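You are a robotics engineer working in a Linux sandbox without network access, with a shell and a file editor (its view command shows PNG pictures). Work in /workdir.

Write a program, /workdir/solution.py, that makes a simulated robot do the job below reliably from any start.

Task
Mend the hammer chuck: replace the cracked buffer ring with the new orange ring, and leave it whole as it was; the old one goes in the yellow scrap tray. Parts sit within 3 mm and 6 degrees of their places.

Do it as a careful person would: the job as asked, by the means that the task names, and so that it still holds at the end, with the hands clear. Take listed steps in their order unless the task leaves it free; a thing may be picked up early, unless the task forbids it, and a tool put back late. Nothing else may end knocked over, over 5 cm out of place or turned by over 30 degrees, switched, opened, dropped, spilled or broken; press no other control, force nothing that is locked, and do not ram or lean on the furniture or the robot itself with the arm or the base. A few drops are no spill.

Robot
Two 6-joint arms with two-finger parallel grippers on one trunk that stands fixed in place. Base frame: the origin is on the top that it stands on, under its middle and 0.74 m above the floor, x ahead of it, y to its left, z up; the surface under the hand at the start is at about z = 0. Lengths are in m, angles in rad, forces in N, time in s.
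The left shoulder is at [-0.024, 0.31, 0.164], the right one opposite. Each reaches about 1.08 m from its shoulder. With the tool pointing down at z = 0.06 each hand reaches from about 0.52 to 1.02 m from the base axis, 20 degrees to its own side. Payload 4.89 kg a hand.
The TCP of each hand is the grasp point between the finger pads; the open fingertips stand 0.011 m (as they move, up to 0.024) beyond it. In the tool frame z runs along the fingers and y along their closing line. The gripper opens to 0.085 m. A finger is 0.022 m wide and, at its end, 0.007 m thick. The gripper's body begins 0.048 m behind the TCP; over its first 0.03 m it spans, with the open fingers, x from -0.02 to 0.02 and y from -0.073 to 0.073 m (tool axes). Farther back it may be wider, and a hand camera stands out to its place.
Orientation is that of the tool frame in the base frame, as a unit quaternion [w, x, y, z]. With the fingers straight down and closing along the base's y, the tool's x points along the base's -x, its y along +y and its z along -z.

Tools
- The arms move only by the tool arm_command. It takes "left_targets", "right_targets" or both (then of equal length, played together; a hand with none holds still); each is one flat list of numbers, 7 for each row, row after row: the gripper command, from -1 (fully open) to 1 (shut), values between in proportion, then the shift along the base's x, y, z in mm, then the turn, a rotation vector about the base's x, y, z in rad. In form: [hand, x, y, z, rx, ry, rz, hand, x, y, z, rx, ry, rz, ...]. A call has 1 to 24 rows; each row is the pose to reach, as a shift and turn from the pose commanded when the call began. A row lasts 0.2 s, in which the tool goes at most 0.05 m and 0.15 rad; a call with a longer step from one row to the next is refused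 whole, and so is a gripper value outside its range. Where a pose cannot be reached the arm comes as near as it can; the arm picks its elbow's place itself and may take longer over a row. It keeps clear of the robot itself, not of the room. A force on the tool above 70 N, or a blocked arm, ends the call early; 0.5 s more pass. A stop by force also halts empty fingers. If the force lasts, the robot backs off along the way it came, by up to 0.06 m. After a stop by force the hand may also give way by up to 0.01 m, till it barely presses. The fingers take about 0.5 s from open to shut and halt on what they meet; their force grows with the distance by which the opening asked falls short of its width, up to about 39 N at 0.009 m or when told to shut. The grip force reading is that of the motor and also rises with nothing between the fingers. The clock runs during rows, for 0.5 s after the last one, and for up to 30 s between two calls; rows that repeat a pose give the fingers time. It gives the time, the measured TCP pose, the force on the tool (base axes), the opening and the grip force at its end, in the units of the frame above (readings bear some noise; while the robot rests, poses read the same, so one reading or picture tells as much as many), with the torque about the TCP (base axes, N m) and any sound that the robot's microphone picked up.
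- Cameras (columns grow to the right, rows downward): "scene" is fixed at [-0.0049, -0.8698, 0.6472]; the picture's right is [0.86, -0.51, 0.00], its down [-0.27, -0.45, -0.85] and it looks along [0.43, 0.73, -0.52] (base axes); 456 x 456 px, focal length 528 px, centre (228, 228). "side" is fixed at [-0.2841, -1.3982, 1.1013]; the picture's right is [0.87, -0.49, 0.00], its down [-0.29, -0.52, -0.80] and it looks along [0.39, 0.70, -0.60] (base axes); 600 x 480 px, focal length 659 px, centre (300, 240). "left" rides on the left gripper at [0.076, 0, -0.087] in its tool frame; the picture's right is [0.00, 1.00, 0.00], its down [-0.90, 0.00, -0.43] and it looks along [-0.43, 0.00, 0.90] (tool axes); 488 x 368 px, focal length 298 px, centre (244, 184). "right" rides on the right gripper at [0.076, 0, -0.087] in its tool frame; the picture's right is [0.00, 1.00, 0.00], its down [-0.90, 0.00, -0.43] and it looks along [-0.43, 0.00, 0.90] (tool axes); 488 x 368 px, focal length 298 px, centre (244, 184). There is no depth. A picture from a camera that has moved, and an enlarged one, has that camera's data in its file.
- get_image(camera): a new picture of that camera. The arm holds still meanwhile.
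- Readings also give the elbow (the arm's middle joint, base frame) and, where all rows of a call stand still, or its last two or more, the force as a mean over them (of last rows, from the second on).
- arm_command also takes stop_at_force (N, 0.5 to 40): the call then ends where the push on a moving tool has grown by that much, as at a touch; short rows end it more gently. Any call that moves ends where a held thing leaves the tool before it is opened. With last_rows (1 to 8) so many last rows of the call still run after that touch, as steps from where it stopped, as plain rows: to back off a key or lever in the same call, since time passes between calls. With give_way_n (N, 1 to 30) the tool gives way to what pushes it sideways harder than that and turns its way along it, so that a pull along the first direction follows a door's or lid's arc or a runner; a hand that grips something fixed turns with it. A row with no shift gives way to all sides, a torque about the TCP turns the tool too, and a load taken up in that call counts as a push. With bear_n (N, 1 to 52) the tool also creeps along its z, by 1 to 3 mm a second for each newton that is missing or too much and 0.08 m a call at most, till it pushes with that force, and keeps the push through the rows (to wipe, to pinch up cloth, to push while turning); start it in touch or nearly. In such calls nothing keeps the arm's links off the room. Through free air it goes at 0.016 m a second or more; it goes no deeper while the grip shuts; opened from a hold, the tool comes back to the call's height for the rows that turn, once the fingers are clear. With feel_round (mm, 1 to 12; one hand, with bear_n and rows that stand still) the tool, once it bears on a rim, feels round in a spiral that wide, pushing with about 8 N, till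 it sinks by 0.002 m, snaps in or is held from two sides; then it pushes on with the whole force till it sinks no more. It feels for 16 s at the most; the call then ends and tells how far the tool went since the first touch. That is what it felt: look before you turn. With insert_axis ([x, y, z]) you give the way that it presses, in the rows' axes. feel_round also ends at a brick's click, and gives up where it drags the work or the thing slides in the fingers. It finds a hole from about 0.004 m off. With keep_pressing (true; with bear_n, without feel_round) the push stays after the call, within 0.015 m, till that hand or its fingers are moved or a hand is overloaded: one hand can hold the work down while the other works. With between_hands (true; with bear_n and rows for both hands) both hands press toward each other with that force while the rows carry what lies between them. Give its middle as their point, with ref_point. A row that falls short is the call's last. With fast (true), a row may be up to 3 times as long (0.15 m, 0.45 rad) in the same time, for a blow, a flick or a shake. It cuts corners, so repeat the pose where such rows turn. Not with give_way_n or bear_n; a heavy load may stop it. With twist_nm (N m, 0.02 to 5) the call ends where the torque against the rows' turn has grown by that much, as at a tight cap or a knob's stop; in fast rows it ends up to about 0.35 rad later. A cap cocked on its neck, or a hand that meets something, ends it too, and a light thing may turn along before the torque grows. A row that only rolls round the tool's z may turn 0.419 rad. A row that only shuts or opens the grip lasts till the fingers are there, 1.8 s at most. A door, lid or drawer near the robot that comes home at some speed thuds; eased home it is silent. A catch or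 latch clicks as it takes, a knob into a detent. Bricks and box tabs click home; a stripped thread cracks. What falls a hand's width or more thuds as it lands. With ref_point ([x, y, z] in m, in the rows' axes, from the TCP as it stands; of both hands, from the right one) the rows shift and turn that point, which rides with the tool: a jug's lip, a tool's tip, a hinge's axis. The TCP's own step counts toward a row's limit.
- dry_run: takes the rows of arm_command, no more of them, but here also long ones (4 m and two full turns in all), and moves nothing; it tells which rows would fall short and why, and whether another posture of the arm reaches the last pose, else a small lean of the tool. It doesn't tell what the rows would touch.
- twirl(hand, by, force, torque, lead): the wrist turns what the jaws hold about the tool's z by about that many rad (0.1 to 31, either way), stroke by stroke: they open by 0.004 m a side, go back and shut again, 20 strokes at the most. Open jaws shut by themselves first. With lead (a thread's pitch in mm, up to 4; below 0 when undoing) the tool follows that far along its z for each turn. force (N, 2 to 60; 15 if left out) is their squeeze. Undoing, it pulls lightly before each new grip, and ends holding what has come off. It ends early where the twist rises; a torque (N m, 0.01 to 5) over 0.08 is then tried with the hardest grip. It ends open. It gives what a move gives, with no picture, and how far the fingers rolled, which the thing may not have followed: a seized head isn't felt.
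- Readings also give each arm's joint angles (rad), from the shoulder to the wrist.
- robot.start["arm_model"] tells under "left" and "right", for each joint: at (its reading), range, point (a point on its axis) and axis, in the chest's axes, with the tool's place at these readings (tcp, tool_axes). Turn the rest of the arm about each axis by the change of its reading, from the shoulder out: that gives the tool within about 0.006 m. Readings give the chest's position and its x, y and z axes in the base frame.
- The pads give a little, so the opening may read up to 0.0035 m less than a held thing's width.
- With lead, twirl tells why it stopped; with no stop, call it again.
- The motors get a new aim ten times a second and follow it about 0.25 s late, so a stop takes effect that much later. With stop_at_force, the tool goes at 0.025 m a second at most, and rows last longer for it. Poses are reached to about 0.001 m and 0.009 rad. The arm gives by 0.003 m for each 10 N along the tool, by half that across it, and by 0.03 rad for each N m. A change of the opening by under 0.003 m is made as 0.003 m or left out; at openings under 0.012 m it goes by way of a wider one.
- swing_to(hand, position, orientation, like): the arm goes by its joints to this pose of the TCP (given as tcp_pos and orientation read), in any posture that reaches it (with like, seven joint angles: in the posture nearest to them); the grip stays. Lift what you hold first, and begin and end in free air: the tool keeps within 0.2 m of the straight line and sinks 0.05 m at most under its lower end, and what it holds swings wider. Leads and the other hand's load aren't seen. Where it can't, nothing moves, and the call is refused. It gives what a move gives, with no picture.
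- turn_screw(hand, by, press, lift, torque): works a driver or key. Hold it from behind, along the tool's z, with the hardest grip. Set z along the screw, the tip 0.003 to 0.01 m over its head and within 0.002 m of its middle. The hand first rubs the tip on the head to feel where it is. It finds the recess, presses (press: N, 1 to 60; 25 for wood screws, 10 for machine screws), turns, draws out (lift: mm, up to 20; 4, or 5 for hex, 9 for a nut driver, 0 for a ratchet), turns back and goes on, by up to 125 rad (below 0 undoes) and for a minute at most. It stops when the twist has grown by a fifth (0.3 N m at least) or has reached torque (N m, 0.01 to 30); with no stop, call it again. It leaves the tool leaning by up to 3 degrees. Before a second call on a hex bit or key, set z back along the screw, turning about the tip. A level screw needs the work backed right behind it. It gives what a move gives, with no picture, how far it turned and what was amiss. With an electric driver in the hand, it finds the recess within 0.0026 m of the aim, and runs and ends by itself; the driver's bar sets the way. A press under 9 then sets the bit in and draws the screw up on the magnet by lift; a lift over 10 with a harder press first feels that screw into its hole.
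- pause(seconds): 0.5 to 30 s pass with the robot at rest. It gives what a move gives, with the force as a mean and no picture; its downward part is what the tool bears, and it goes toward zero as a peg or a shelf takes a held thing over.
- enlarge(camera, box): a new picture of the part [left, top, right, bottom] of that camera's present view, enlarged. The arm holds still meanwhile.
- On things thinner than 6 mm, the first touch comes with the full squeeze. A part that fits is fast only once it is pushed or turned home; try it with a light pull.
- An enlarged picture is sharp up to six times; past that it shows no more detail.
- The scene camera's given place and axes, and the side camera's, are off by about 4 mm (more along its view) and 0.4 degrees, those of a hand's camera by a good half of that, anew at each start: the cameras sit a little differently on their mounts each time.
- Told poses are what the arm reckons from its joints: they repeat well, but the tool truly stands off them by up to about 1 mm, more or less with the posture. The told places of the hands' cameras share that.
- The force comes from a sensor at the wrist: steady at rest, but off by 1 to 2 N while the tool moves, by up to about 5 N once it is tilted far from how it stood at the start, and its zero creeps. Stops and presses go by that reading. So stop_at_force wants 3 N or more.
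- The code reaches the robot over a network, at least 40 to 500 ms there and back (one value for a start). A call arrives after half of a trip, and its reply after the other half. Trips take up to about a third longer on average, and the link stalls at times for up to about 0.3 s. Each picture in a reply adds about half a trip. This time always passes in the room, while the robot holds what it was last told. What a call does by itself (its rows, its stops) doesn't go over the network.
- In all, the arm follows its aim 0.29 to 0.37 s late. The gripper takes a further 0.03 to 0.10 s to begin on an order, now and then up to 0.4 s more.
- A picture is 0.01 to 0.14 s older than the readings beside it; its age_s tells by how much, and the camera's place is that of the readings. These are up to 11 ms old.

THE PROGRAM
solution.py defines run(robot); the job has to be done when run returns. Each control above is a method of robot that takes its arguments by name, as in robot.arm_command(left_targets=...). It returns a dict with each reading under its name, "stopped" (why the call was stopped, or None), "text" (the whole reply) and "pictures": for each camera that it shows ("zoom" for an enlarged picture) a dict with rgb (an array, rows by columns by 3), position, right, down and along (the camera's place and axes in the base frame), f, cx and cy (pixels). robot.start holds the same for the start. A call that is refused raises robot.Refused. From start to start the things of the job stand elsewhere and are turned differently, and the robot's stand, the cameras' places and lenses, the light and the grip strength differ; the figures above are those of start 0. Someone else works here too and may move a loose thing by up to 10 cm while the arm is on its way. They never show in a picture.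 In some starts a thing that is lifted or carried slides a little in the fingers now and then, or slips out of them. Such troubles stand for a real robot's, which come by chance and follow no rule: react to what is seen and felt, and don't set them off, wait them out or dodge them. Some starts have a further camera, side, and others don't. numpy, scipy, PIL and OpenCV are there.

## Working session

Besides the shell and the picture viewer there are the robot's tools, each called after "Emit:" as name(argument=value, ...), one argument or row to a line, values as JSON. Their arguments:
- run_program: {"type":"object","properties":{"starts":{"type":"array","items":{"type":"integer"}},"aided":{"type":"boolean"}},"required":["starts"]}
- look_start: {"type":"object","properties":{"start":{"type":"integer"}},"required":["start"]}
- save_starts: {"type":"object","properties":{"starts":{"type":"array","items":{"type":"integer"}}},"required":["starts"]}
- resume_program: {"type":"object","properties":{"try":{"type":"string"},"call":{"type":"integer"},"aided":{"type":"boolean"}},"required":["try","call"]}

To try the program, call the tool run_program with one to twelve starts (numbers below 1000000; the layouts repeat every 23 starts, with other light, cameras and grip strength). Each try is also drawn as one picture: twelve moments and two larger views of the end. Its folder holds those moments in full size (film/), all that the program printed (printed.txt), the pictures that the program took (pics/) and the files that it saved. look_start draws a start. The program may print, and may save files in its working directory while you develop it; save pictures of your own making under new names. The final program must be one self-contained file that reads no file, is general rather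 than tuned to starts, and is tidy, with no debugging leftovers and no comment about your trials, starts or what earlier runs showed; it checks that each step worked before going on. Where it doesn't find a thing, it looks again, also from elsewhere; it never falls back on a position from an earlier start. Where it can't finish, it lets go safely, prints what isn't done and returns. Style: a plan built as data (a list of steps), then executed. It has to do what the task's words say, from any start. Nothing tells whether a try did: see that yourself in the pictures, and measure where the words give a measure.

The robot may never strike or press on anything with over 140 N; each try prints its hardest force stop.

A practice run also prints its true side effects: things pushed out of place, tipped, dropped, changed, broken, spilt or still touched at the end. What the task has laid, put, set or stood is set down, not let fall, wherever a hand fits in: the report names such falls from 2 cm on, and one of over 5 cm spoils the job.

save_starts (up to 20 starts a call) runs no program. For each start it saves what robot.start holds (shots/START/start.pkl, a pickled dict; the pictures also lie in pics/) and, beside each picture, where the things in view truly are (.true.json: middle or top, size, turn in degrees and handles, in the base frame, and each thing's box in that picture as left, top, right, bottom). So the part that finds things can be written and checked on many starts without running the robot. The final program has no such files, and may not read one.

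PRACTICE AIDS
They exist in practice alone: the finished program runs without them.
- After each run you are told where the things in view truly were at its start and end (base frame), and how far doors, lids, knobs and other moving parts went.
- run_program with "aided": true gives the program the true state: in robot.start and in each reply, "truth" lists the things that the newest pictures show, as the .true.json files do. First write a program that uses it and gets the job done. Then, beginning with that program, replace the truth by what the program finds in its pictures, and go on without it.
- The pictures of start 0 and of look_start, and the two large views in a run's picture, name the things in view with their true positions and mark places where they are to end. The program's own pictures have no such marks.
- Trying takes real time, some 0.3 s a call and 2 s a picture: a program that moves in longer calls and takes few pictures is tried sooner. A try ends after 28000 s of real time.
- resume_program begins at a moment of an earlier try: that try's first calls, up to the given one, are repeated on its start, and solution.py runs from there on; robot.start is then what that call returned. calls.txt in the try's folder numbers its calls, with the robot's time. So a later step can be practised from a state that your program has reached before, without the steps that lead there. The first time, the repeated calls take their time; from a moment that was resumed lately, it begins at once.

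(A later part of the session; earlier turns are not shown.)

View /workdir/m.png

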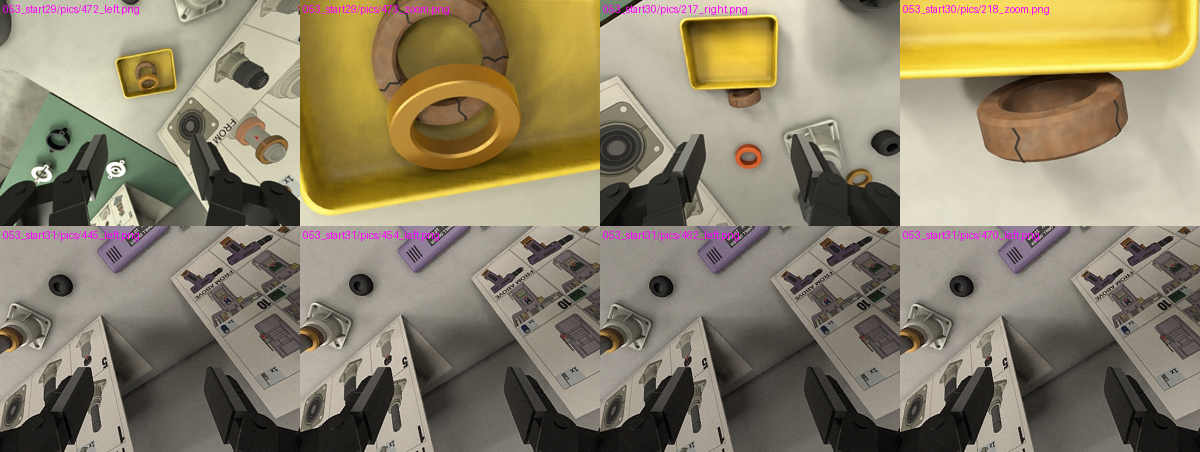

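```bash
cd /workdir; wc -l src/*.py; cat build.sh; cat src/b_arm.py
```

```text
  357 src/a_vision.py
  286 src/b_arm.py
  773 src/c_job.py
   55 src/z_debug.py
   23 src/z_drop.py
 1494 total
#!/bin/bash
cd /workdir; cat src/a_vision.py src/b_arm.py src/c_job.py > clean.py
if [ "$1" = final ]; then cp clean.py solution.py; else cat clean.py src/z_debug.py > solution.py; fi
python3 -c "import ast;ast.parse(open('/workdir/solution.py').read())"; wc -l solution.py


class Bench:
    """A map of where the bench top has been seen to be bare."""

    CELL = 0.005

    def __init__(self):
        x, y = np.meshgrid(np.arange(-0.12, 0.72, self.CELL), np.arange(-0.9, 0.4, self.CELL), indexing="ij")
        self.points = np.dstack([x, y, 0 * x])
        self.bare = np.zeros(x.shape, np.uint8)

    def plain_in(self, picture):
        tones = picture.tones - picture.bench
        slope = np.hypot(*np.gradient(cv2.GaussianBlur(tones[..., 2], (0, 0), 1.2)))
        chroma = np.abs(cv2.blur(tones[..., :2], (5, 5))).max(-1)
        plain = (chroma < 0.075) & (tones[..., 2] > -0.6) & (slope < 0.022)
        plain = cv2.erode(plain.astype(np.float32), np.ones((3, 3)))
        return (picture.sample(plain, self.points) > 0.9).astype(np.uint8)

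    def note(self, picture):
        """Add the wide plain patches of a picture; narrow ones may be paper or a thing's face."""
        disc = cv2.getStructuringElement(cv2.MORPH_ELLIPSE, (13, 13))
        self.bare |= cv2.morphologyEx(self.plain_in(picture), cv2.MORPH_OPEN, disc, borderValue=0)

    def confirm(self, picture, spot, radius):
        """Whether a spot is still bare; the map takes the answer over."""
        inside = np.linalg.norm(self.points - spot, axis=-1) < radius
        still_bare = self.plain_in(picture)[inside].mean() > 0.97
        self.bare[inside] = still_bare
        return still_bare

    def gap_to(self, posts):
        gap = np.full(self.bare.shape, np.inf)
        for x, y, radius, _ in posts:
            gap = np.minimum(gap, np.linalg.norm(self.points - [x, y, 0], axis=-1) - radius)
        return gap

    def room(self, posts):
        """For each cell, the distance to the nearest thing or unseen place."""
        return np.minimum(cv2.distanceTransform(self.bare, cv2.DIST_L2, 5) * self.CELL, self.gap_to(posts))

    def is_open(self, point, posts):
        """Whether the bench was bare at a point, with no known thing there."""
        near = np.linalg.norm((self.points - point)[..., :2], axis=-1) < self.CELL
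        return bool(self.room(posts)[near].max(initial=0) > 0)

    def strangers(self, posts):
        """Posts for whatever else may stand on the bench: the wider a patch, the taller."""
        unknown = (self.bare == 0) & (self.gap_to(posts) > 0.02)
        tops = np.minimum(2 * cv2.distanceTransform(unknown.astype(np.uint8), cv2.DIST_L2, 5) * self.CELL, 0.15)
        cells = np.dstack([self.points[..., :2], np.full(tops.shape, 2 * self.CELL), tops])
        return cells[::3, ::3][unknown[::3, ::3]]


# ---------------------------------------------------------------- the arms

DOWN = np.diag([-1.0, 1.0, -1.0])   # fingers straight down, hand camera on the robot's side
TRAVEL_HEIGHT = 0.19                # the TCP and any held part clear the chuck
SURVEY_HEIGHT = 0.33
BACK = 0.5                          # beyond this x, the leaflets and the wall may be near
WIDE_OPEN = 0.085
FINGER_REACH = 0.0215               # from the TCP to the fingertips, at the width of a ring
PAD = 0.0165                        # from the TCP to where the pads meet a part
LEAN_RANGE = (-0.55, 0.85)          # about the closing line; beyond it the camera or the wrist meets things


class Trouble(Exception):
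    """A step went wrong in a way that another look and another attempt may put right."""


class Slipped(Trouble):
    """The held part has left the fingers."""


class Missing(Trouble):
    """A thing was looked for from everywhere in vain."""


def attitude(yaw, lean=0.0, tilt=(0, 0, 0)):
    return turn(tilt) @ turn(UP * yaw) @ DOWN @ turn([0, lean, 0])


def yaw_and_tilt(frame):
    tilt = swing(-UP, frame[:3, 2])
    level = turn(-tilt) @ frame[:3, :3] @ DOWN
    return np.arctan2(level[1, 0], level[0, 0]), tilt


def off_the_floor(tool, floor):
    """The tool pose, raised if need be so that no fingertip touches the floor."""
    tips = place(tool, np.array([[x, y, FINGER_REACH] for x in (-0.011, 0.011) for y in (-0.031, 0.031)]))
    return shifted(tool, UP * max(0, floor + 0.001 - tips[:, 2].min()))


def toppling(part, slant):
    """The cost of letting a part go at a slant: it rights itself, or falls on its side, or on its head."""
    safe = 0.75 * np.arctan2(part.radius, part.height / 2)
    return np.interp(abs(slant), (0, safe, safe + 0.1, 1.9, 2.0), (0, 6, 14, 14, 28))


def clearance(tools, opening, posts):
    """The least gap between the hand, at any of these poses, and posts (x, y, radius, top)."""
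    half = opening / 2
    balls = np.array([(0, 0, -0.085, 0.04), (0, 0, -0.14, 0.045), (0, 0, -0.242, 0.06)] + [
        (x, side * y, z, radius) for side in (-1, 1) for x, y, z, radius in (
            (0, half + 0.001, 0.011, 0.01), (0, half + 0.008, -0.022, 0.016), (0, 0.05, -0.063, 0.024),
            (0.076, 0.012, -0.1, 0.028))])
    centres = np.vstack([place(tool, balls[:, :3]) for tool in tools])[:, None]
    beside = np.linalg.norm(centres[..., :2] - posts[:, :2], axis=-1) - posts[:, 2]
    over = centres[..., 2] - posts[:, 3]
    gaps = np.hypot(np.maximum(beside, 0), np.maximum(over, 0)) + np.minimum(np.maximum(beside, over), 0)
    return (gaps - np.tile(balls[:, 3], len(tools))[:, None]).min(initial=1.0)


class Arm:
    WRIST, OFFSET, LINK = 0.242, 0.134, 0.1   # wrist behind the TCP, beside the arm's plane, last link
    SPAN = (0.17, 0.803)                      # from the shoulder to the end of the forearm
    PARKS = {"left": (-0.45, 0.4, 0.36), "right": (-2.5, 0.45, 0.4)}   # bearing, radius, height

    def __init__(self, robot, side):
        self.robot, self.side, self.reading = robot, side, robot.start
        self.sign = 1 if side == "right" else -1
        self.shoulder = np.add(robot.start["chest position"], robot.start["arm_model"][side]["point"][0])
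        self.opening = WIDE_OPEN
        self.heard_snap = False
        self.mount = None            # how the hand camera truly sits, once that is measured
        self.headings = (-2.9, 2.9)
        self.folded = abs(wrap(self.posture(self.tool)[0] - self.heading)) > 0.5   # reaches over its back

    @property
    def tool(self):
        w, x, y, z = self.reading[f"{self.side}_orientation"]
        return pose(self.reading[f"{self.side}_tcp_pos"], Rotation.from_quat([x, y, z, w]).as_matrix())

    @property
    def heading(self):
        return self.sign * self.reading[f"{self.side}_joint angles"][0]

    @property
    def width(self):
        return self.reading[f"{self.side}_grip_width"]

    @property
    def force(self):
        return np.array(self.reading[f"{self.side}_force"])

    def posts(self):
        """The arm's foot and its shoulder housing, which stands out to one side."""
        housing = self.shoulder + turn(UP * self.heading) @ [0, 0.14 * self.sign, 0]
        return [(*self.shoulder[:2], 0.08, 0.25), (*housing[:2], 0.07, 0.25)]

    def mind(self, chuck):
        """Keep the shoulder housing from sweeping over a chuck that stands close by."""
        x, y, _ = chuck - self.shoulder
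        barred = np.arctan2(y, x) - self.sign * np.pi / 2
        if np.hypot(x, y) > 0.24:
            self.headings = (-2.9, 2.9)
        elif self.heading > barred:
            self.headings = (min(barred + 0.9, self.heading), 2.9)
        else:
            self.headings = (-2.9, max(barred - 0.9, self.heading))

    def posture(self, frame):
        """Heading of the arm's plane, end of the forearm from the shoulder, and the wrist's radius."""
        wrist = frame[:3, 3] - self.WRIST * frame[:3, 2] - self.shoulder
        radius = np.hypot(*wrist[:2])
        heading = np.arctan2(wrist[1], wrist[0]) - self.sign * np.arcsin(self.OFFSET / max(radius, self.OFFSET))
        across = np.array([-np.sin(heading), np.cos(heading), 0])
        end = wrist - self.sign * self.OFFSET * across - self.LINK * unit(np.cross(frame[:3, 2], across))
        return heading, end, radius

    def reaches(self, frame):
        heading, end, radius = self.posture(frame)
        return (not self.folded and radius > 0.21 and end[2] > 0 and self.SPAN[0] < np.linalg.norm(end) < self.SPAN[1]
                and self.headings[0] <= heading <= self.headings[1]
                and abs(wrap(yaw_and_tilt(frame)[0] - heading)) < 2.8)

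    def over(self, frame, height=TRAVEL_HEIGHT):
        """The upright pose at a height over this one, or as near to it as the arm reaches."""
        out = (frame[:3, 3] - self.shoulder) * [1, 1, 0]
        farthest = np.hypot(self.OFFSET, self.LINK + np.sqrt(
            (self.SPAN[1] - 0.002) ** 2 - (height + self.WRIST - self.shoulder[2]) ** 2))
        position = self.shoulder + unit(out) * np.clip(np.linalg.norm(out), 0.23, farthest)
        return pose([*position[:2], height], attitude(yaw_and_tilt(frame)[0]))

    def arc(self, start, goal, step):
        """Poses from start to goal, round the shoulder and without winding the wrist up."""
        def polar(frame):
            x, y, _ = frame[:3, 3] - self.shoulder
            heading, (yaw, tilt) = self.posture(frame)[0], yaw_and_tilt(frame)
            return np.array([np.arctan2(y, x), np.hypot(x, y), frame[2, 3], heading + wrap(yaw - heading), *tilt])

        first, last = polar(start), polar(goal)
        change = last - first
        length = np.linalg.norm(change[:3] * [max(first[1], last[1]), 1, 1])
        count = int(max(length / step, (abs(change[3]) + np.linalg.norm(change[4:])) / 0.12)) + 1
        return [pose([*(self.shoulder[:2] + radius * np.array([np.cos(bearing), np.sin(bearing)])), z],
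                     attitude(yaw, tilt=tilt))
                for bearing, radius, z, yaw, *tilt in np.linspace(first, last, count + 1)[1:]]

    def route(self, goal):
        """Up, across at a safe height, and down to the goal."""
        height = max(goal[2, 3], TRAVEL_HEIGHT)
        corners = [self.tool, self.over(self.tool, max(self.tool[2, 3], height)), self.over(goal, height), goal]
        return [frame for ends in zip(corners, corners[1:]) for frame in self.arc(*ends, 0.03)]

    def rows(self, frames):
        start, hand = self.tool, np.clip(1 - 2 * self.opening / WIDE_OPEN, -1, 1)
        values, twist = [], np.zeros(3)
        for frame in frames:
            short = Rotation.from_matrix(frame[:3, :3] @ start[:3, :3].T).as_rotvec()
            twist = min(short, short - 2 * np.pi * unit(short), key=lambda way: np.linalg.norm(way - twist))
            values += [hand, *(1000 * (frame[:3, 3] - start[:3, 3])), *twist]
        return {f"{self.side}_targets": [float(value) for value in values]}

    def can_go(self, goal, then=()):
        """Whether the robot itself finds the way to a goal, and the poses after it, within reach."""
        route = self.route(goal)
        frames = route[::-(len(route) // 16 + 1)][::-1] + list(then)
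        try:
            return "fall short" not in self.robot.dry_run(**self.rows(frames))["text"]
        except self.robot.Refused:
            return False

    def follow(self, frames, **options):
        """Move through the poses; tells whether a touch ended the move."""
        for first in range(0, len(frames), 22):
            leg = frames[first:first + 22]
            try:
                self.reading = self.robot.arm_command(**self.rows(leg + leg[-1:]), **options)
            except self.robot.Refused as refusal:
                raise Trouble(f"the move was refused: {refusal}") from refusal
            self.heard_snap |= any(line.startswith("heard") and "snap" in line
                                   for line in self.reading["text"].splitlines())
            reason = self.reading["stopped"]
            if reason and "left the tool" in reason:
                raise Slipped("it slipped out of the fingers")
            if reason and ("feel_round" in options or "stop_at_force" in options and "force" in reason):
                return True
            if reason:
                raise Trouble(reason)
        return False

    def glide(self, goal, step=0.015):
        self.follow(self.arc(self.tool, goal, step))

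    def feel(self, goal, force, step=0.004):
        """Move slowly; tells whether a touch of this force came before the goal."""
        step = max(step, np.linalg.norm(goal[:3, 3] - self.tool[:3, 3]) / 20)
        return self.follow(self.arc(self.tool, goal, step), stop_at_force=force)

    def travel(self, goal):
        """Take the route to a goal. At the back of the bench the hand feels its way, and turns back from a touch."""
        route = self.route(goal)
        far = [index for index, frame in enumerate(route) if frame[0, 3] > BACK] or [len(route)]
        self.follow(route[:far[0]])
        entry = self.tool
        if self.follow(route[far[0]:far[-1] + 1], stop_at_force=10):
            self.glide(entry)
            raise Trouble("the hand met something on its way")
        self.follow(route[far[-1] + 1:])
        if np.linalg.norm(self.tool[:3, 3] - goal[:3, 3]) > 0.01:
            raise Trouble(f"the {self.side} arm fell short")

    def rise(self, height=TRAVEL_HEIGHT):
        """Straight up for as far as the arm reaches, then upright to this height."""
        lifts = np.arange(height - self.tool[2, 3], 0, -0.01)
        lifted = [frame for frame in (shifted(self.tool, UP * lift) for lift in lifts) if self.reaches(frame)]
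        for goal in lifted[:1] + [self.over(self.tool, max(height, self.tool[2, 3]))]:
            if not np.allclose(goal, self.tool, atol=0.005):
                self.glide(goal, 0.01)

    def jaws(self, opening):
        self.opening = opening
        with suppress(Slipped):   # a soft part that gives way can read as a lost one
            self.follow([self.tool] * 2)

    def park(self):
        """Get out of the other arm's way."""
        if not self.folded:
            bearing, radius, height = self.PARKS[self.side]
            aside = self.sign * np.arcsin(self.OFFSET / radius)
            bearing = np.clip(bearing - aside, *self.headings) + aside
            position = self.shoulder + turn(UP * bearing) @ [radius, 0, 0]
            self.travel(pose([*position[:2], height], attitude(bearing)))
```

```bash
cd /workdir; cat src/c_job.py
```

```text
# ---------------------------------------------------------------- the job

YAWS = np.arange(-np.pi, np.pi, np.pi / 12)
LEANS = np.r_[0, np.linspace(*LEAN_RANGE, 11)]
WORK_AREA = lattice((0.4, 0.6, 0), 0.004) + [0.28, -0.27, 0]
LOOKOUTS = ((0.36, -0.12, -1.2), (0.36, -0.3, 0), (0.36, -0.5, 0), (0.36, -0.1, 0.3), (0.36, -0.4, -1.6),
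            (0.36, -0.3, 1.2), (0.15, 0, -1.8), (0.15, -0.15, 1.8))   # x, y and yaw of the hand
BACKDROP = np.array([[BACK + 100.05, 0, 100, 1]])   # a post as wide as a wall, which the hand had better not enter
LOOK_AHEAD = 0.05   # a held part no longer hides what is under it once the hand is this far beyond
ATTEMPTS = 20       # at one step
SEARCHES = 3        # in vain, before a thing is given up


class Job:
    def __init__(self, robot):
        self.robot = robot
        self.arms = [Arm(robot, side) for side in ("right", "left")]
        self.arm = self.arms[1]         # the one at work
        self.parked = []
        self.fixed_cameras = [name for name in ("scene", "side") if name in robot.start["pictures"]]
        self.bench = Bench()
        self.stack = list(ASSEMBLED)    # what is known to be seated on the chuck, bottom first
        self.where = {}                 # pose of each thing's foot, as last known
        self.unsure = set()             # things that have to be looked for again
        self.misses = []                # (name, pose) where a thing was looked at closely, and was not
        self.snapped = set()            # push fits that were heard to go home
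        self.obstacles = []             # posts where the fingers met something during this step
        self.stance = np.eye(4)         # the tool pose last chosen to grip or to deliver in
        self.failed = []                # those in which this step went wrong
        self.balked = []                # arms that found no way during this step
        self.held = None                # the part in the hand
        self.hold = None                # its pose in the tool's axes
        self.unturned = 0.0             # the hand's yaw at which it is turned as it was at first
        self.turned = dict.fromkeys(MOVED, 0.0)   # how far each part was turned when it was last let go

    # ------------------------------------------------------------ where things are

    def model(self, name):
        return model_of(tuple(self.stack) if name == "barrel" else (name,))

    def middle(self, name):
        return place(self.where[name], self.model(name).middle)

    def from_spindle(self, name):
        return np.linalg.norm((self.middle(name) - self.middle("barrel"))[:2])

    def on_spindle(self, name):
        return self.from_spindle(name) < 0.012

    def in_tray(self, point):
        return "tray" in self.where and all(np.abs(place(np.linalg.inv(self.where["tray"]), point)[:2]) < (0.05, 0.035))

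    def floor_under(self, point):
        return np.array([*point[:2], TRAY_FLOOR if self.in_tray(point) else 0])

    def has_arrived(self, name, goal):
        if goal == "spindle":
            return name in self.stack and (name in self.snapped or not PARTS[name].snaps)
        low = self.where[name][2, 3] < 0.02
        if goal == "tray":
            return low and self.in_tray(self.middle(name))
        return (low and self.where[name][2, 2] > 0.99 and self.from_spindle(name) > 0.095
                and not self.in_tray(self.middle(name)))

    def record(self, name, frame):
        """Note where a thing is; the chuck takes its parts along."""
        if name == "barrel":
            if name in self.where:
                for part in [part for part in self.where if part != name and self.on_spindle(part)]:
                    self.where[part] = shifted(self.where[part], frame[:3, 3] - self.where[name][:3, 3])
            self.where.update({part: shifted(frame, UP * PARTS[part].seat) for part in self.stack})
            for arm in self.arms:
                arm.mind(frame[:3, 3])
        self.where[name] = frame
        self.unsure.discard(name)

    def posts(self, *but):
        """Upright cylinders (x, y, radius, top) round everything known, but for the named things."""
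        posts = self.obstacles + [post for arm in self.arms for post in arm.posts()[:1 if arm is self.arm else 2]]
        for name in self.where.keys() - {*but, self.held}:
            frame, part = self.where[name], PARTS[name]
            if name == "barrel":
                posts += [(*frame[:2, 3], *size) for size in ((0.06, 0.012), (0.04, 0.05), (0.015, part.height))]
            elif name == "tray":
                posts += [(*place(frame, np.array([x, y, 0]))[:2], 0.025, part.height)
                          for x in (-0.038, 0, 0.038) for y in (-0.023, 0.023)]
            else:
                points, middle = place(frame, self.model(name).edges), self.middle(name)
                posts.append((*middle[:2], np.linalg.norm((points - middle)[:, :2], axis=1).max(), points[:, 2].max()))
        return np.array(posts)

    # ------------------------------------------------------------ looking

    def mount_of(self, camera):
        mounts = [arm.mount for arm in self.arms if arm.side == camera and arm.mount is not None]
        return mounts[0] if mounts else np.eye(4)

    def picture(self, camera=None):
        camera = camera or self.arm.side
        picture = Picture(self.robot.get_image(camera=camera)["pictures"][camera], camera, self.mount_of(camera))
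        if camera not in self.fixed_cameras:
            self.bench.note(picture)
        return picture

    def close_up(self, picture, model, frame, margin):
        """An enlarged picture of a model at this pose; the picture itself if that is out of view."""
        middle = place(frame, model.middle)
        pixels = picture.project(place(frame, model.edges))
        border = margin * picture.scale(middle)
        box = np.clip([pixels.min(0) - border, pixels.max(0) + border], 0, picture.size).astype(int)
        if (box[1] - box[0]).min() < 20:
            return picture
        reply = self.robot.enlarge(camera=picture.camera, box=box.ravel().tolist())
        return Picture(reply["pictures"]["zoom"], picture.camera, self.mount_of(picture.camera), picture.bench)

    def misjudgements(self):
        """The shifts in height at which things may appear in the hand camera, until it is calibrated."""
        return np.outer((-0.007, 0, 0.007) if self.arm.mount is None else (0,), UP)

    def sight(self, name, picture, guess):
        """Measure a thing that lies within a finger's width of a guess, maybe propped on something."""
        model = self.model(name)
        zoom = self.close_up(picture, model, guess, 0.022)
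        floor, shifts = place(guess, model.middle) * [1, 1, 0], lattice((0.024, 0.024, 0), 0.0015)
        frames = [model.lying(floor + rise, rest) for rest in rests(name) for rise in self.misjudgements()]
        frames = zoom.scan(model, frames, shifts)
        if not frames:
            return None
        lies_flat = name != "tray" and abs(frames[0][2, 2]) > 0.9
        best = zoom.fit(model, frames[0], () if lies_flat else [UP])
        if name in MOVED and best.shape < 0.72:
            slants = np.arange(0.2, np.pi / 2 if PARTS[name].two_faced else np.pi, 0.28)
            fits = [zoom.fit(model, frame, frame[:3, :2].T) for slant in slants
                    for frame in zoom.scan(model, [model.lying(floor, tilt) for tilt in tilts(slant, 20)], shifts)]
            best = max([fit for fit in fits if fit.shape > best.shape + 0.06] or [best], key=lambda fit: fit.score)
        if best.shape < 0.5 or best.score < (0.38 if name in MOVED else 0.22):
            return None
        if best.shape < 0.62 and PARTS[name].drab and picture.camera not in self.fixed_cameras:
            middle = place(best.frame, model.middle)
            on_fingers = picture.project(middle)[1] > 0.55 * picture.size[1]
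            if on_fingers or not self.bench.is_open(middle, self.posts(name)):
                return None
        return best

    def settled(self, name, sighting):
        """The sighted pose, moved along the line of sight onto the floor if it is about that low;
        None if the thing cannot be at such a height, and so is something of another size."""
        model, eye = self.model(name), sighting.eye[:3, 3]
        middle = place(sighting.frame, model.middle)
        floor = self.floor_under(middle) if name != "tray" else middle * [1, 1, 0]
        height = sighting.frame[2, 3] - model.lying(floor, sighting.frame[:3, :3])[2, 3]
        distance = np.linalg.norm(middle - eye)
        doubt = 0.003 + 0.06 * distance ** 2 + self.misjudgements().max()
        if abs(height) < doubt * (1 if name in MOVED else 2):
            return shifted(sighting.frame, (middle - eye) * height / (eye[2] - middle[2]))
        return sighting.frame if 0 < height < 0.035 and name in MOVED else None

    def spot(self, name, picture, guess):
        sighting = self.sight(name, picture, guess)
        frame = sighting and self.settled(name, sighting)
        if frame is not None:
            self.record(name, frame)
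        return frame is not None

    def candidates(self, name, picture):
        """The poses at which a thing seems to lie anywhere in a picture, the likeliest first."""
        model = self.model(name)
        frames = [model.lying(np.zeros(3), rest) for rest in rests(name)]
        sightings = [self.sight(name, picture, guess) for guess in picture.scan(model, frames, WORK_AREA, count=3)]
        frames = [self.settled(name, seen) for seen in sorted(filter(None, sightings), key=lambda seen: -seen.score)]
        return [frame for frame in frames if frame is not None and not self.is_phantom(name, frame)]

    def is_phantom(self, name, frame):
        """Whether a place has misled more than once; a drawing or a shadow may look like the thing."""
        return sum(other == name and np.linalg.norm((miss - frame)[:2, 3]) < 0.045 for other, miss in self.misses) > 1

    def spot_anywhere(self, name, picture):
        frames = self.candidates(name, picture)
        if frames:
            self.record(name, frames[0])
        return bool(frames)

    def sight_on_spindle(self, name, zoom, chuck):
        """The best fit of a part that is threaded on the spindle at any height, or perched on its tip."""
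        tip, model = PARTS["barrel"].height, model_of((name,), ("barrel",))
        heights = np.arange(PARTS[name].seat - 0.012, tip + 0.003, 0.001)
        fits = [zoom.fit(model, guess, slide=UP) for guess in zoom.scan(model, [chuck], heights[:, None] * UP)]
        if fits and fits[0].shape > 0.62 and fits[0].frame[2, 3] < chuck[2, 3] + tip - 0.015:
            return fits[0]
        fits += [zoom.fit(model, fit.frame, np.eye(3)[:2]) for fit in fits]
        model = self.model(name)
        frames = [model.centred(chuck[:3, 3] + UP * (tip + 0.002), tilt)
                  for tilt in [np.eye(3), *tilts(0.2), *tilts(0.4), *tilts(0.65)]]
        fits += [zoom.fit(model, guess, np.eye(3)[:2])
                 for guess in zoom.scan(model, frames, lattice((0.008, 0.008, 0.012), 0.002))]
        centred = [fit for fit in fits if np.linalg.norm((place(fit.frame, model.middle) - chuck[:3, 3])[:2]) < 0.011]
        return max(centred, key=lambda fit: fit.score, default=None)

    def spot_on_spindle(self, name, picture):
        """Measure the chuck and a part on its spindle, which counts to the stack if it is seated."""
        part, below = PARTS[name], [other for other in self.stack if other != name]
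        model = model_of(tuple(below), (name,))
        zoom = self.close_up(picture, model_of((*below, name)), self.where["barrel"], 0.016)
        frames = [shifted(self.where["barrel"], rise) for rise in self.misjudgements()]
        guesses = zoom.scan(model, frames, lattice((0.015, 0.015, 0), 0.001))
        chuck = guesses and zoom.fit(model, guesses[0])
        if not chuck or chuck.shape < 0.55 or self.settled("barrel", chuck) is None:
            self.unsure.add("barrel")
            return False
        self.stack = below
        self.record("barrel", self.settled("barrel", chuck))
        seen = self.sight_on_spindle(name, zoom, chuck.frame)
        if not seen or seen.shape < 0.45 or seen.colour < 0.4 or part.drab and seen.score < 0.47:
            return False
        frame = shifted(seen.frame, self.where["barrel"][:3, 3] - chuck.frame[:3, 3])
        if abs(frame[2, 3] - self.where["barrel"][2, 3] - part.seat) < 0.003 and frame[2, 2] > 0.995:
            self.stack.append(name)
            frame = shifted(self.where["barrel"], UP * part.seat)
        self.record(name, frame)
        return True

    def measure(self, name):
        """Measure a thing from where the hand is; tells whether it is in view."""
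        picture = self.picture()
        self.unsure.add(name)
        if name in MOVED and self.on_spindle(name):
            return self.spot_on_spindle(name, picture)
        return self.spot(name, picture, self.where[name]) or self.spot_anywhere(name, picture)

    def go_over(self, name, height):
        """Bring a hand's camera over a thing: that of the arm at work, unless the other gets much nearer."""
        point = self.middle(name)
        station = np.minimum(point, [BACK, np.inf, np.inf])
        views = {arm: arm.over(pose(station, attitude(arm.posture(pose(station, DOWN))[0])), height)
                 for arm in self.by_turn()}
        for arm in sorted(views, key=lambda arm: np.linalg.norm((views[arm][:3, 3] - point)[:2]) // 0.04):
            self.take_over(arm)
            if arm.can_go(views[arm]):
                return arm.travel(views[arm])
        raise Trouble(f"neither hand can get over the {name}")

    def lookouts(self):
        """Bring the hand camera to one place after another from which it overlooks the bench."""
        for x, y, yaw in LOOKOUTS:
            frame = self.arm.over(pose([x, y, 0], attitude(yaw)), SURVEY_HEIGHT)
            if self.arm.reaches(frame) and self.arm.can_go(frame):
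                self.arm.travel(frame)
                yield self.picture()

    def overviews(self):
        """Pictures from every camera, and from one place after another."""
        yield from map(self.picture, self.fixed_cameras)
        for arm in self.by_turn():
            self.take_over(arm)
            yield from self.lookouts()

    def search(self, name):
        """Look for a thing everywhere, and make sure of it from above."""
        for picture in self.overviews():
            for frame in self.candidates(name, picture):
                self.record(name, frame)
                with suppress(Trouble):
                    self.go_over(name, SURVEY_HEIGHT)
                    if self.measure(name):
                        return
                self.misses.append((name, frame))
        self.unsure.add(name)
        self.misses = []
        raise Missing(f"the {name} is nowhere to be seen")

    def locate(self, name):
        """Measure a thing. If it is not in view, look at the spindle, round it, and then everywhere."""
< truncated lines 275-459 >
...usable][np.argsort(cost)]:
            heights = [point + [x, y, z] for x, y in ((0.012, 0), (-0.012, 0), (0, -0.012)) for z in (0.02, 0.15)]
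            if all(arm.reaches(pose(p, attitude(arm.posture(pose(p, DOWN))[0]))) for arm in arms for p in heights):
                yield point

    # ------------------------------------------------------------ handling

    def by_turn(self):
        return sorted((arm for arm in self.arms if not arm.folded), key=lambda arm: arm is not self.arm)

    def take_over(self, arm):
        """Let this arm work; the other one keeps out of its way."""
        for other in self.arms:
            if other is not arm and other not in self.parked:
                other.park()
        self.arm, self.parked = arm, [other for other in self.arms if other is not arm]

    def bringers(self, name, goal):
        """The arms that can take a part to its goal."""
        into = "barrel" if goal == "spindle" else goal
        arms = [arm for arm in self.by_turn()
                if goal == "bench" or self.ways(arm, name, self.deliveries(name, goal, arm), into)]
        if not arms:
            self.unsure.add(into)
            raise Trouble(f"neither hand can get to the {goal}")
        return arms

    def pick(self, name, firmly):
        """Grip a part and lift it. A soft one is squashed only once it is clear, and only if firmly."""
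        arm, part = self.arm, PARTS[name]
        arm.jaws(2 * part.radius + 0.014)
        _, above, low = self.approach(name, name, lambda: self.grips(name))
        on_spindle, before = self.on_spindle(name), self.middle(name)
        if not on_spindle:
            self.reach_down(above, 0.005)
            if not self.measure(name) or np.linalg.norm(self.middle(name) - before) > 0.005:
                raise Trouble("it is no longer under the hand")
            low = shifted(low, (self.middle(name) - before) * [1, 1, 0])
        arm.glide(at_height(low, above[2, 3]))
        self.reach_down(low, 0.003)
        share = 1 if not on_spindle else 0.2 if len(self.failed) > 1 else 0   # an oval ring binds on the spindle
        self.grip(name, part.grip - share * part.snug)
        if on_spindle:
            self.draw_off(low)
        arm.rise()
        carrying = 0 if firmly else part.grip - part.snug
        if carrying < arm.opening:
            arm.jaws(carrying)
        self.look_in_hand()

    def grip(self, name, opening):
        arm, part = self.arm, PARTS[name]
        unloaded = arm.force
        arm.jaws(opening)
        if not -0.005 - part.snug < arm.width - 2 * part.radius < 0.005:
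            arm.jaws(2 * part.radius + 0.014)
            raise Trouble("the fingers did not close on it")
        uneven = (arm.force - unloaded) @ arm.tool[:3, 1]
        if part.snug and self.on_spindle(name) and abs(uneven) > 1:   # a light grip needs both fingers to bear
            arm.glide(shifted(arm.tool, arm.tool[:3, 1] * np.clip(uneven / RUBBER_STIFFNESS, -0.002, 0.002)))
        self.held, self.hold = name, np.linalg.inv(arm.tool) @ self.where[name]
        self.unturned = yaw_and_tilt(arm.tool)[0] - self.turned[name]
        self.stack = [other for other in self.stack if other != name]
        self.snapped.discard(name)

    def pulls_clear(self, force):
        """Pull the held part up off the spindle. If it sticks or the chuck comes along, go back down."""
        arm, low = self.arm, self.arm.tool
        if not arm.feel(at_height(low, TRAVEL_HEIGHT), force) and arm.force[2] > -7:
            return True
        arm.feel(low, 20)
        return False

    def draw_off(self, low):
        """Take the held part off the spindle, gripping again a little higher if it does not come."""
        name, part, opening = self.held, PARTS[self.held], self.arm.opening
        for higher in (0.002, 0.004, None):
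            if self.pulls_clear(part.push):
                return
            self.held = None
            self.arm.jaws(2 * part.radius + 0.014)
            if higher:
                self.arm.glide(shifted(low, UP * higher))
                self.grip(name, opening)
        raise Trouble("it sticks on the spindle")

    def reach_down(self, goal, step):
        """Lower the open hand; where the fingers meet something, they keep away for the rest of the step."""
        arm = self.arm
        if arm.feel(goal, 7, step) and arm.tool[2, 3] > goal[2, 3] + 0.003:
            tips = place(arm.tool, np.array([[0, side * (arm.opening / 2 + 0.007), FINGER_REACH] for side in (-1, 1)]))
            self.obstacles += [(x, y, 0.001, z) for x, y, z in tips if z < 0.05]
            raise Trouble("the fingers met something on the way down")

    def at_spindle(self):
        """Whether the fingers are down round the spindle, where they may have closed on the chuck itself."""
        x, y, z = self.arm.tool[:3, 3] - self.where["barrel"][:3, 3]
        return np.hypot(x, y) < 0.04 and z < PARTS["barrel"].height + FINGER_REACH + 0.003

    def fingers_empty(self):
        return self.arm.width < PARTS[self.held].radius

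    def check_hold(self):
        """See that the part sits well enough in the fingers to be threaded on."""
        self.look_in_hand()
        if abs(self.upright_lean()) > 0.12 or self.hold[2, 3] > PARTS[self.held].depth + 0.005:
            raise Trouble("it sits badly in the fingers")

    def let_go(self, wider=0.012):
        """Open the fingers and lift them clear."""
        name, self.held = self.held, None
        self.where[name] = self.arm.tool @ self.hold
        self.turned[name] = yaw_and_tilt(self.arm.tool)[0] - self.unturned
        self.arm.jaws(2 * PARTS[name].radius + wider)
        self.arm.rise()

    def lower(self, way, floor):
        """Go down a way till the held part rests, and let it go there."""
        arm, (hover, above, low) = self.arm, way
        arm.glide(hover)
        if not arm.feel(above, 8, 0.005):
            arm.feel(off_the_floor(shifted(low, -UP * 0.008), floor - 0.002), 4, 0.002)
        if arm.tool[2, 3] > low[2, 3] + 0.018:
            self.obstacles.append((*low[:2, 3], 0.01, 0.001))
            raise Trouble("something lies where it was to be set down")
        self.let_go(0.012 if floor == 0 else 0.008)

    def set_aside(self, arms):
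        """Put the held part on a bare place that these arms reach; look round for more if there is none."""
        name = self.held
        for slack in (4, 4, np.inf):
            tried = []
            for point in self.free_spots(name, arms):
                if len(tried) < 10 and all(np.linalg.norm(point - other) > 0.03 for other in tried):
                    tried.append(point)
                    try:
                        view, way = self.choose(name, self.settings(name, point, slack))
                    except Trouble:
                        continue
                    self.arm.travel(view)
                    if self.bench.confirm(self.picture(), point, PARTS[name].radius + 0.01):
                        return self.lower(way, 0)
            list(self.lookouts())
        raise Trouble("there is no free place on the bench")

    def discard(self):
        name = self.held
        way = self.approach("tray", name, lambda: self.deliveries(name, "tray", self.arm), "tray")
        self.unsure.add("tray")
        self.lower(way, TRAY_FLOOR)

    def slide_on(self):
        """Thread the held part onto the spindle and press it onto its seat."""
        arm, name, part = self.arm, self.held, PARTS[self.held]
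        self.check_hold()
        low = self.approach("barrel", name, lambda: self.deliveries(name, "spindle", arm), "barrel")[-1]
        self.check_hold()
        rotation = attitude(yaw_and_tilt(low)[0], self.upright_lean() * (abs(self.upright_lean()) > 0.03))
        tip = self.where["barrel"][:3, 3] + UP * PARTS["barrel"].height
        poised = pose(tip + UP * 0.008 - rotation @ self.hold[:3, 3], rotation)
        if not arm.reaches(poised):
            raise Trouble("it sits badly in the fingers")
        for goal in (at_height(poised, TRAVEL_HEIGHT), poised, poised):
            arm.glide(goal)
        if part.snug:
            with suppress(Slipped):   # the tip pushes it deeper into the fingers, which then let it round out
                arm.feel(shifted(poised, -UP * 0.019), 12, 0.002)
            arm.jaws(part.grip)
        if part.grip:
            self.work_over(tip)
            arm.jaws(0)
        if arm.width < 2 * part.radius - 0.005:
            self.let_go()
        else:
            self.press_down(tip)

    def work_over(self, tip):
        """Coax a lightly held part over the spindle's tip, till its middle is past. Off to the side
        it tips towards its overhang; off along the closing line it stays behind, level."""
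        arm, middle = self.arm, self.model(self.held).middle
        nudges, before = [0.001, -0.002, 0.003], self.hold[2, 3]
        for _ in range(9):
            self.look_in_hand()
            part = arm.tool @ self.hold
            to_go = place(part, middle)[2] - tip[2] + 0.0055
            slant = np.linalg.norm(part[:2, 2])
            if to_go < 0.0015 and slant < 0.075:
                return
            if slant > 0.4 or self.hold[2, 3] < 0.01:
                break
            if slant > 0.06:
                aside = -unit(part[:3, 2] * [1, 1, 0]) * min(0.012 * slant, 0.002)
            elif before - self.hold[2, 3] > 0.0025 and nudges:
                aside = nudges.pop(0) * arm.tool[:3, 1]
            else:
                aside = np.zeros(3)
            step = np.clip(to_go, 0.002, 0.004 if aside.any() else 0.006 + max(0, part[2, 3] - tip[2]))
            before = self.hold[2, 3]
            arm.follow([shifted(arm.tool, aside - UP * down) for down in np.linspace(0, step, 8)], stop_at_force=6)
        raise Trouble("it does not go over the tip of the spindle")

    def press_down(self, tip):
        """Push the held part down the spindle and let it go; a hard one that stays on top is taken back."""
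        arm, name, part = self.arm, self.held, PARTS[self.held]
        arm.heard_snap = False
        seated = self.where["barrel"][2, 3] + part.seat + max(self.hold[2, 3], FINGER_REACH)
        beyond = seated - 0.006 - 0.0005 * part.push
        touched = arm.feel(at_height(arm.tool, beyond), part.push, 0.002)
        if arm.tool[2, 3] > seated + 0.006 and not part.grip:
            arm.follow([arm.tool] * 2, bear_n=10, feel_round=3)
            touched = arm.feel(at_height(arm.tool, beyond), part.push, 0.002)
            on_top = place(arm.tool @ self.hold, self.model(name).middle)[2] > tip[2] - 0.008
            if on_top and self.pulls_clear(10):
                raise Trouble("it does not slide onto the spindle")
        if not touched:
            raise Trouble("the spindle was not under it")
        self.let_go()
        if arm.heard_snap:
            self.snapped.add(name)

    def carry(self, name, goal):
        """Take a part one leg nearer to its goal: by way of the bench if one hand cannot do it all."""
        grips = self.grips(name)
        takers = {arm: ways[0][0] for arm in self.by_turn() if (ways := self.ways(arm, name, grips))}
        if not takers:
            self.obstacles = []
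            raise Trouble("neither hand can get to it")
        bringers = self.bringers(name, goal)
        arm = min(takers, key=lambda arm: takers[arm] + 4 * (arm is not self.arm) + 20 * (arm not in bringers)
                  + 30 * self.balked.count(arm))
        self.take_over(arm)
        self.pick(name, firmly=goal != "spindle" or arm not in bringers)
        if arm not in bringers:
            self.set_aside([arm, bringers[0]])
        elif goal == "tray":
            self.discard()
        elif goal == "bench":
            self.set_aside([arm])
        else:
            self.slide_on()

    def empty_hand(self):
        """Lift the hand clear, and set down what it may still be holding after a mishap."""
        arm = self.arm
        if self.held and self.at_spindle() and (arm.width < SPINDLE_WIDTH + 0.004 or not self.pulls_clear(8)):
            self.let_go()
        arm.rise()
        if self.held:
            arm.jaws(0)
            if self.fingers_empty():
                return self.let_go()
            with suppress(Trouble):
                self.look_in_hand()
            self.set_aside([arm])

    def bring(self, name, goal):
        """Do one step of the plan, and see that it is done."""
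        self.obstacles, self.failed, self.balked, self.misses, searches = [], [], [], [], 0
        for attempt in range(ATTEMPTS):
            try:
                if attempt:
                    self.empty_hand()
                    for thing in sorted(self.unsure & {"barrel", "tray"}) + [name]:
                        self.locate(thing)
                    if self.has_arrived(name, goal):
                        return
                self.carry(name, goal)
            except Trouble as trouble:
                print(f"{name}: {trouble}")
                self.failed.append(self.stance)
                searches += isinstance(trouble, Missing)
                if searches == SEARCHES:
                    break
        raise Trouble(f"the {name} could not be brought to the {goal}")

    def survey(self):
        """Find the chuck, the new ring and the tray, and map the bench round them."""
        for name in ("barrel", "orange ring", "tray"):
            any(self.spot_anywhere(name, self.picture(camera)) for camera in self.fixed_cameras)
        if "barrel" not in self.where:
            self.search("barrel")

        def reached(arm):
            needs = (("barrel", TRAVEL_HEIGHT, 3), ("orange ring", 0.02, 1), ("tray", 0.03, 1))
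            return sum(weight * arm.reaches(pose(self.where[name][:3, 3] + UP * height, DOWN))
                       for name, height, weight in needs if name in self.where)

        self.take_over(max(self.arms, key=reached))
        for picture in islice(self.lookouts(), 3):
            for name in {"orange ring", "tray"} - self.where.keys():
                self.spot_anywhere(name, picture)
        for name in {"orange ring", "tray"} - self.where.keys():
            self.search(name)

    def finish(self):
        """Set down whatever is still held, and take the hand clear."""
        for _ in range(3):
            try:
                self.empty_hand()
                return self.arm.rise(SURVEY_HEIGHT)
            except Trouble as trouble:
                print(f"The hand could not be taken clear: {trouble}")


def run(robot):
    job, steps = Job(robot), list(PLAN)
    try:
        job.survey()
        while steps:
            job.bring(*steps[0])
            steps.pop(0)
        print("The chuck is mended and the cracked ring lies in the scrap tray.")
    except Trouble as trouble:
        print(f"Stopped: {trouble}. Not done:", ", ".join(f"{name} to the {goal}" for name, goal in steps))
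    job.finish()
```

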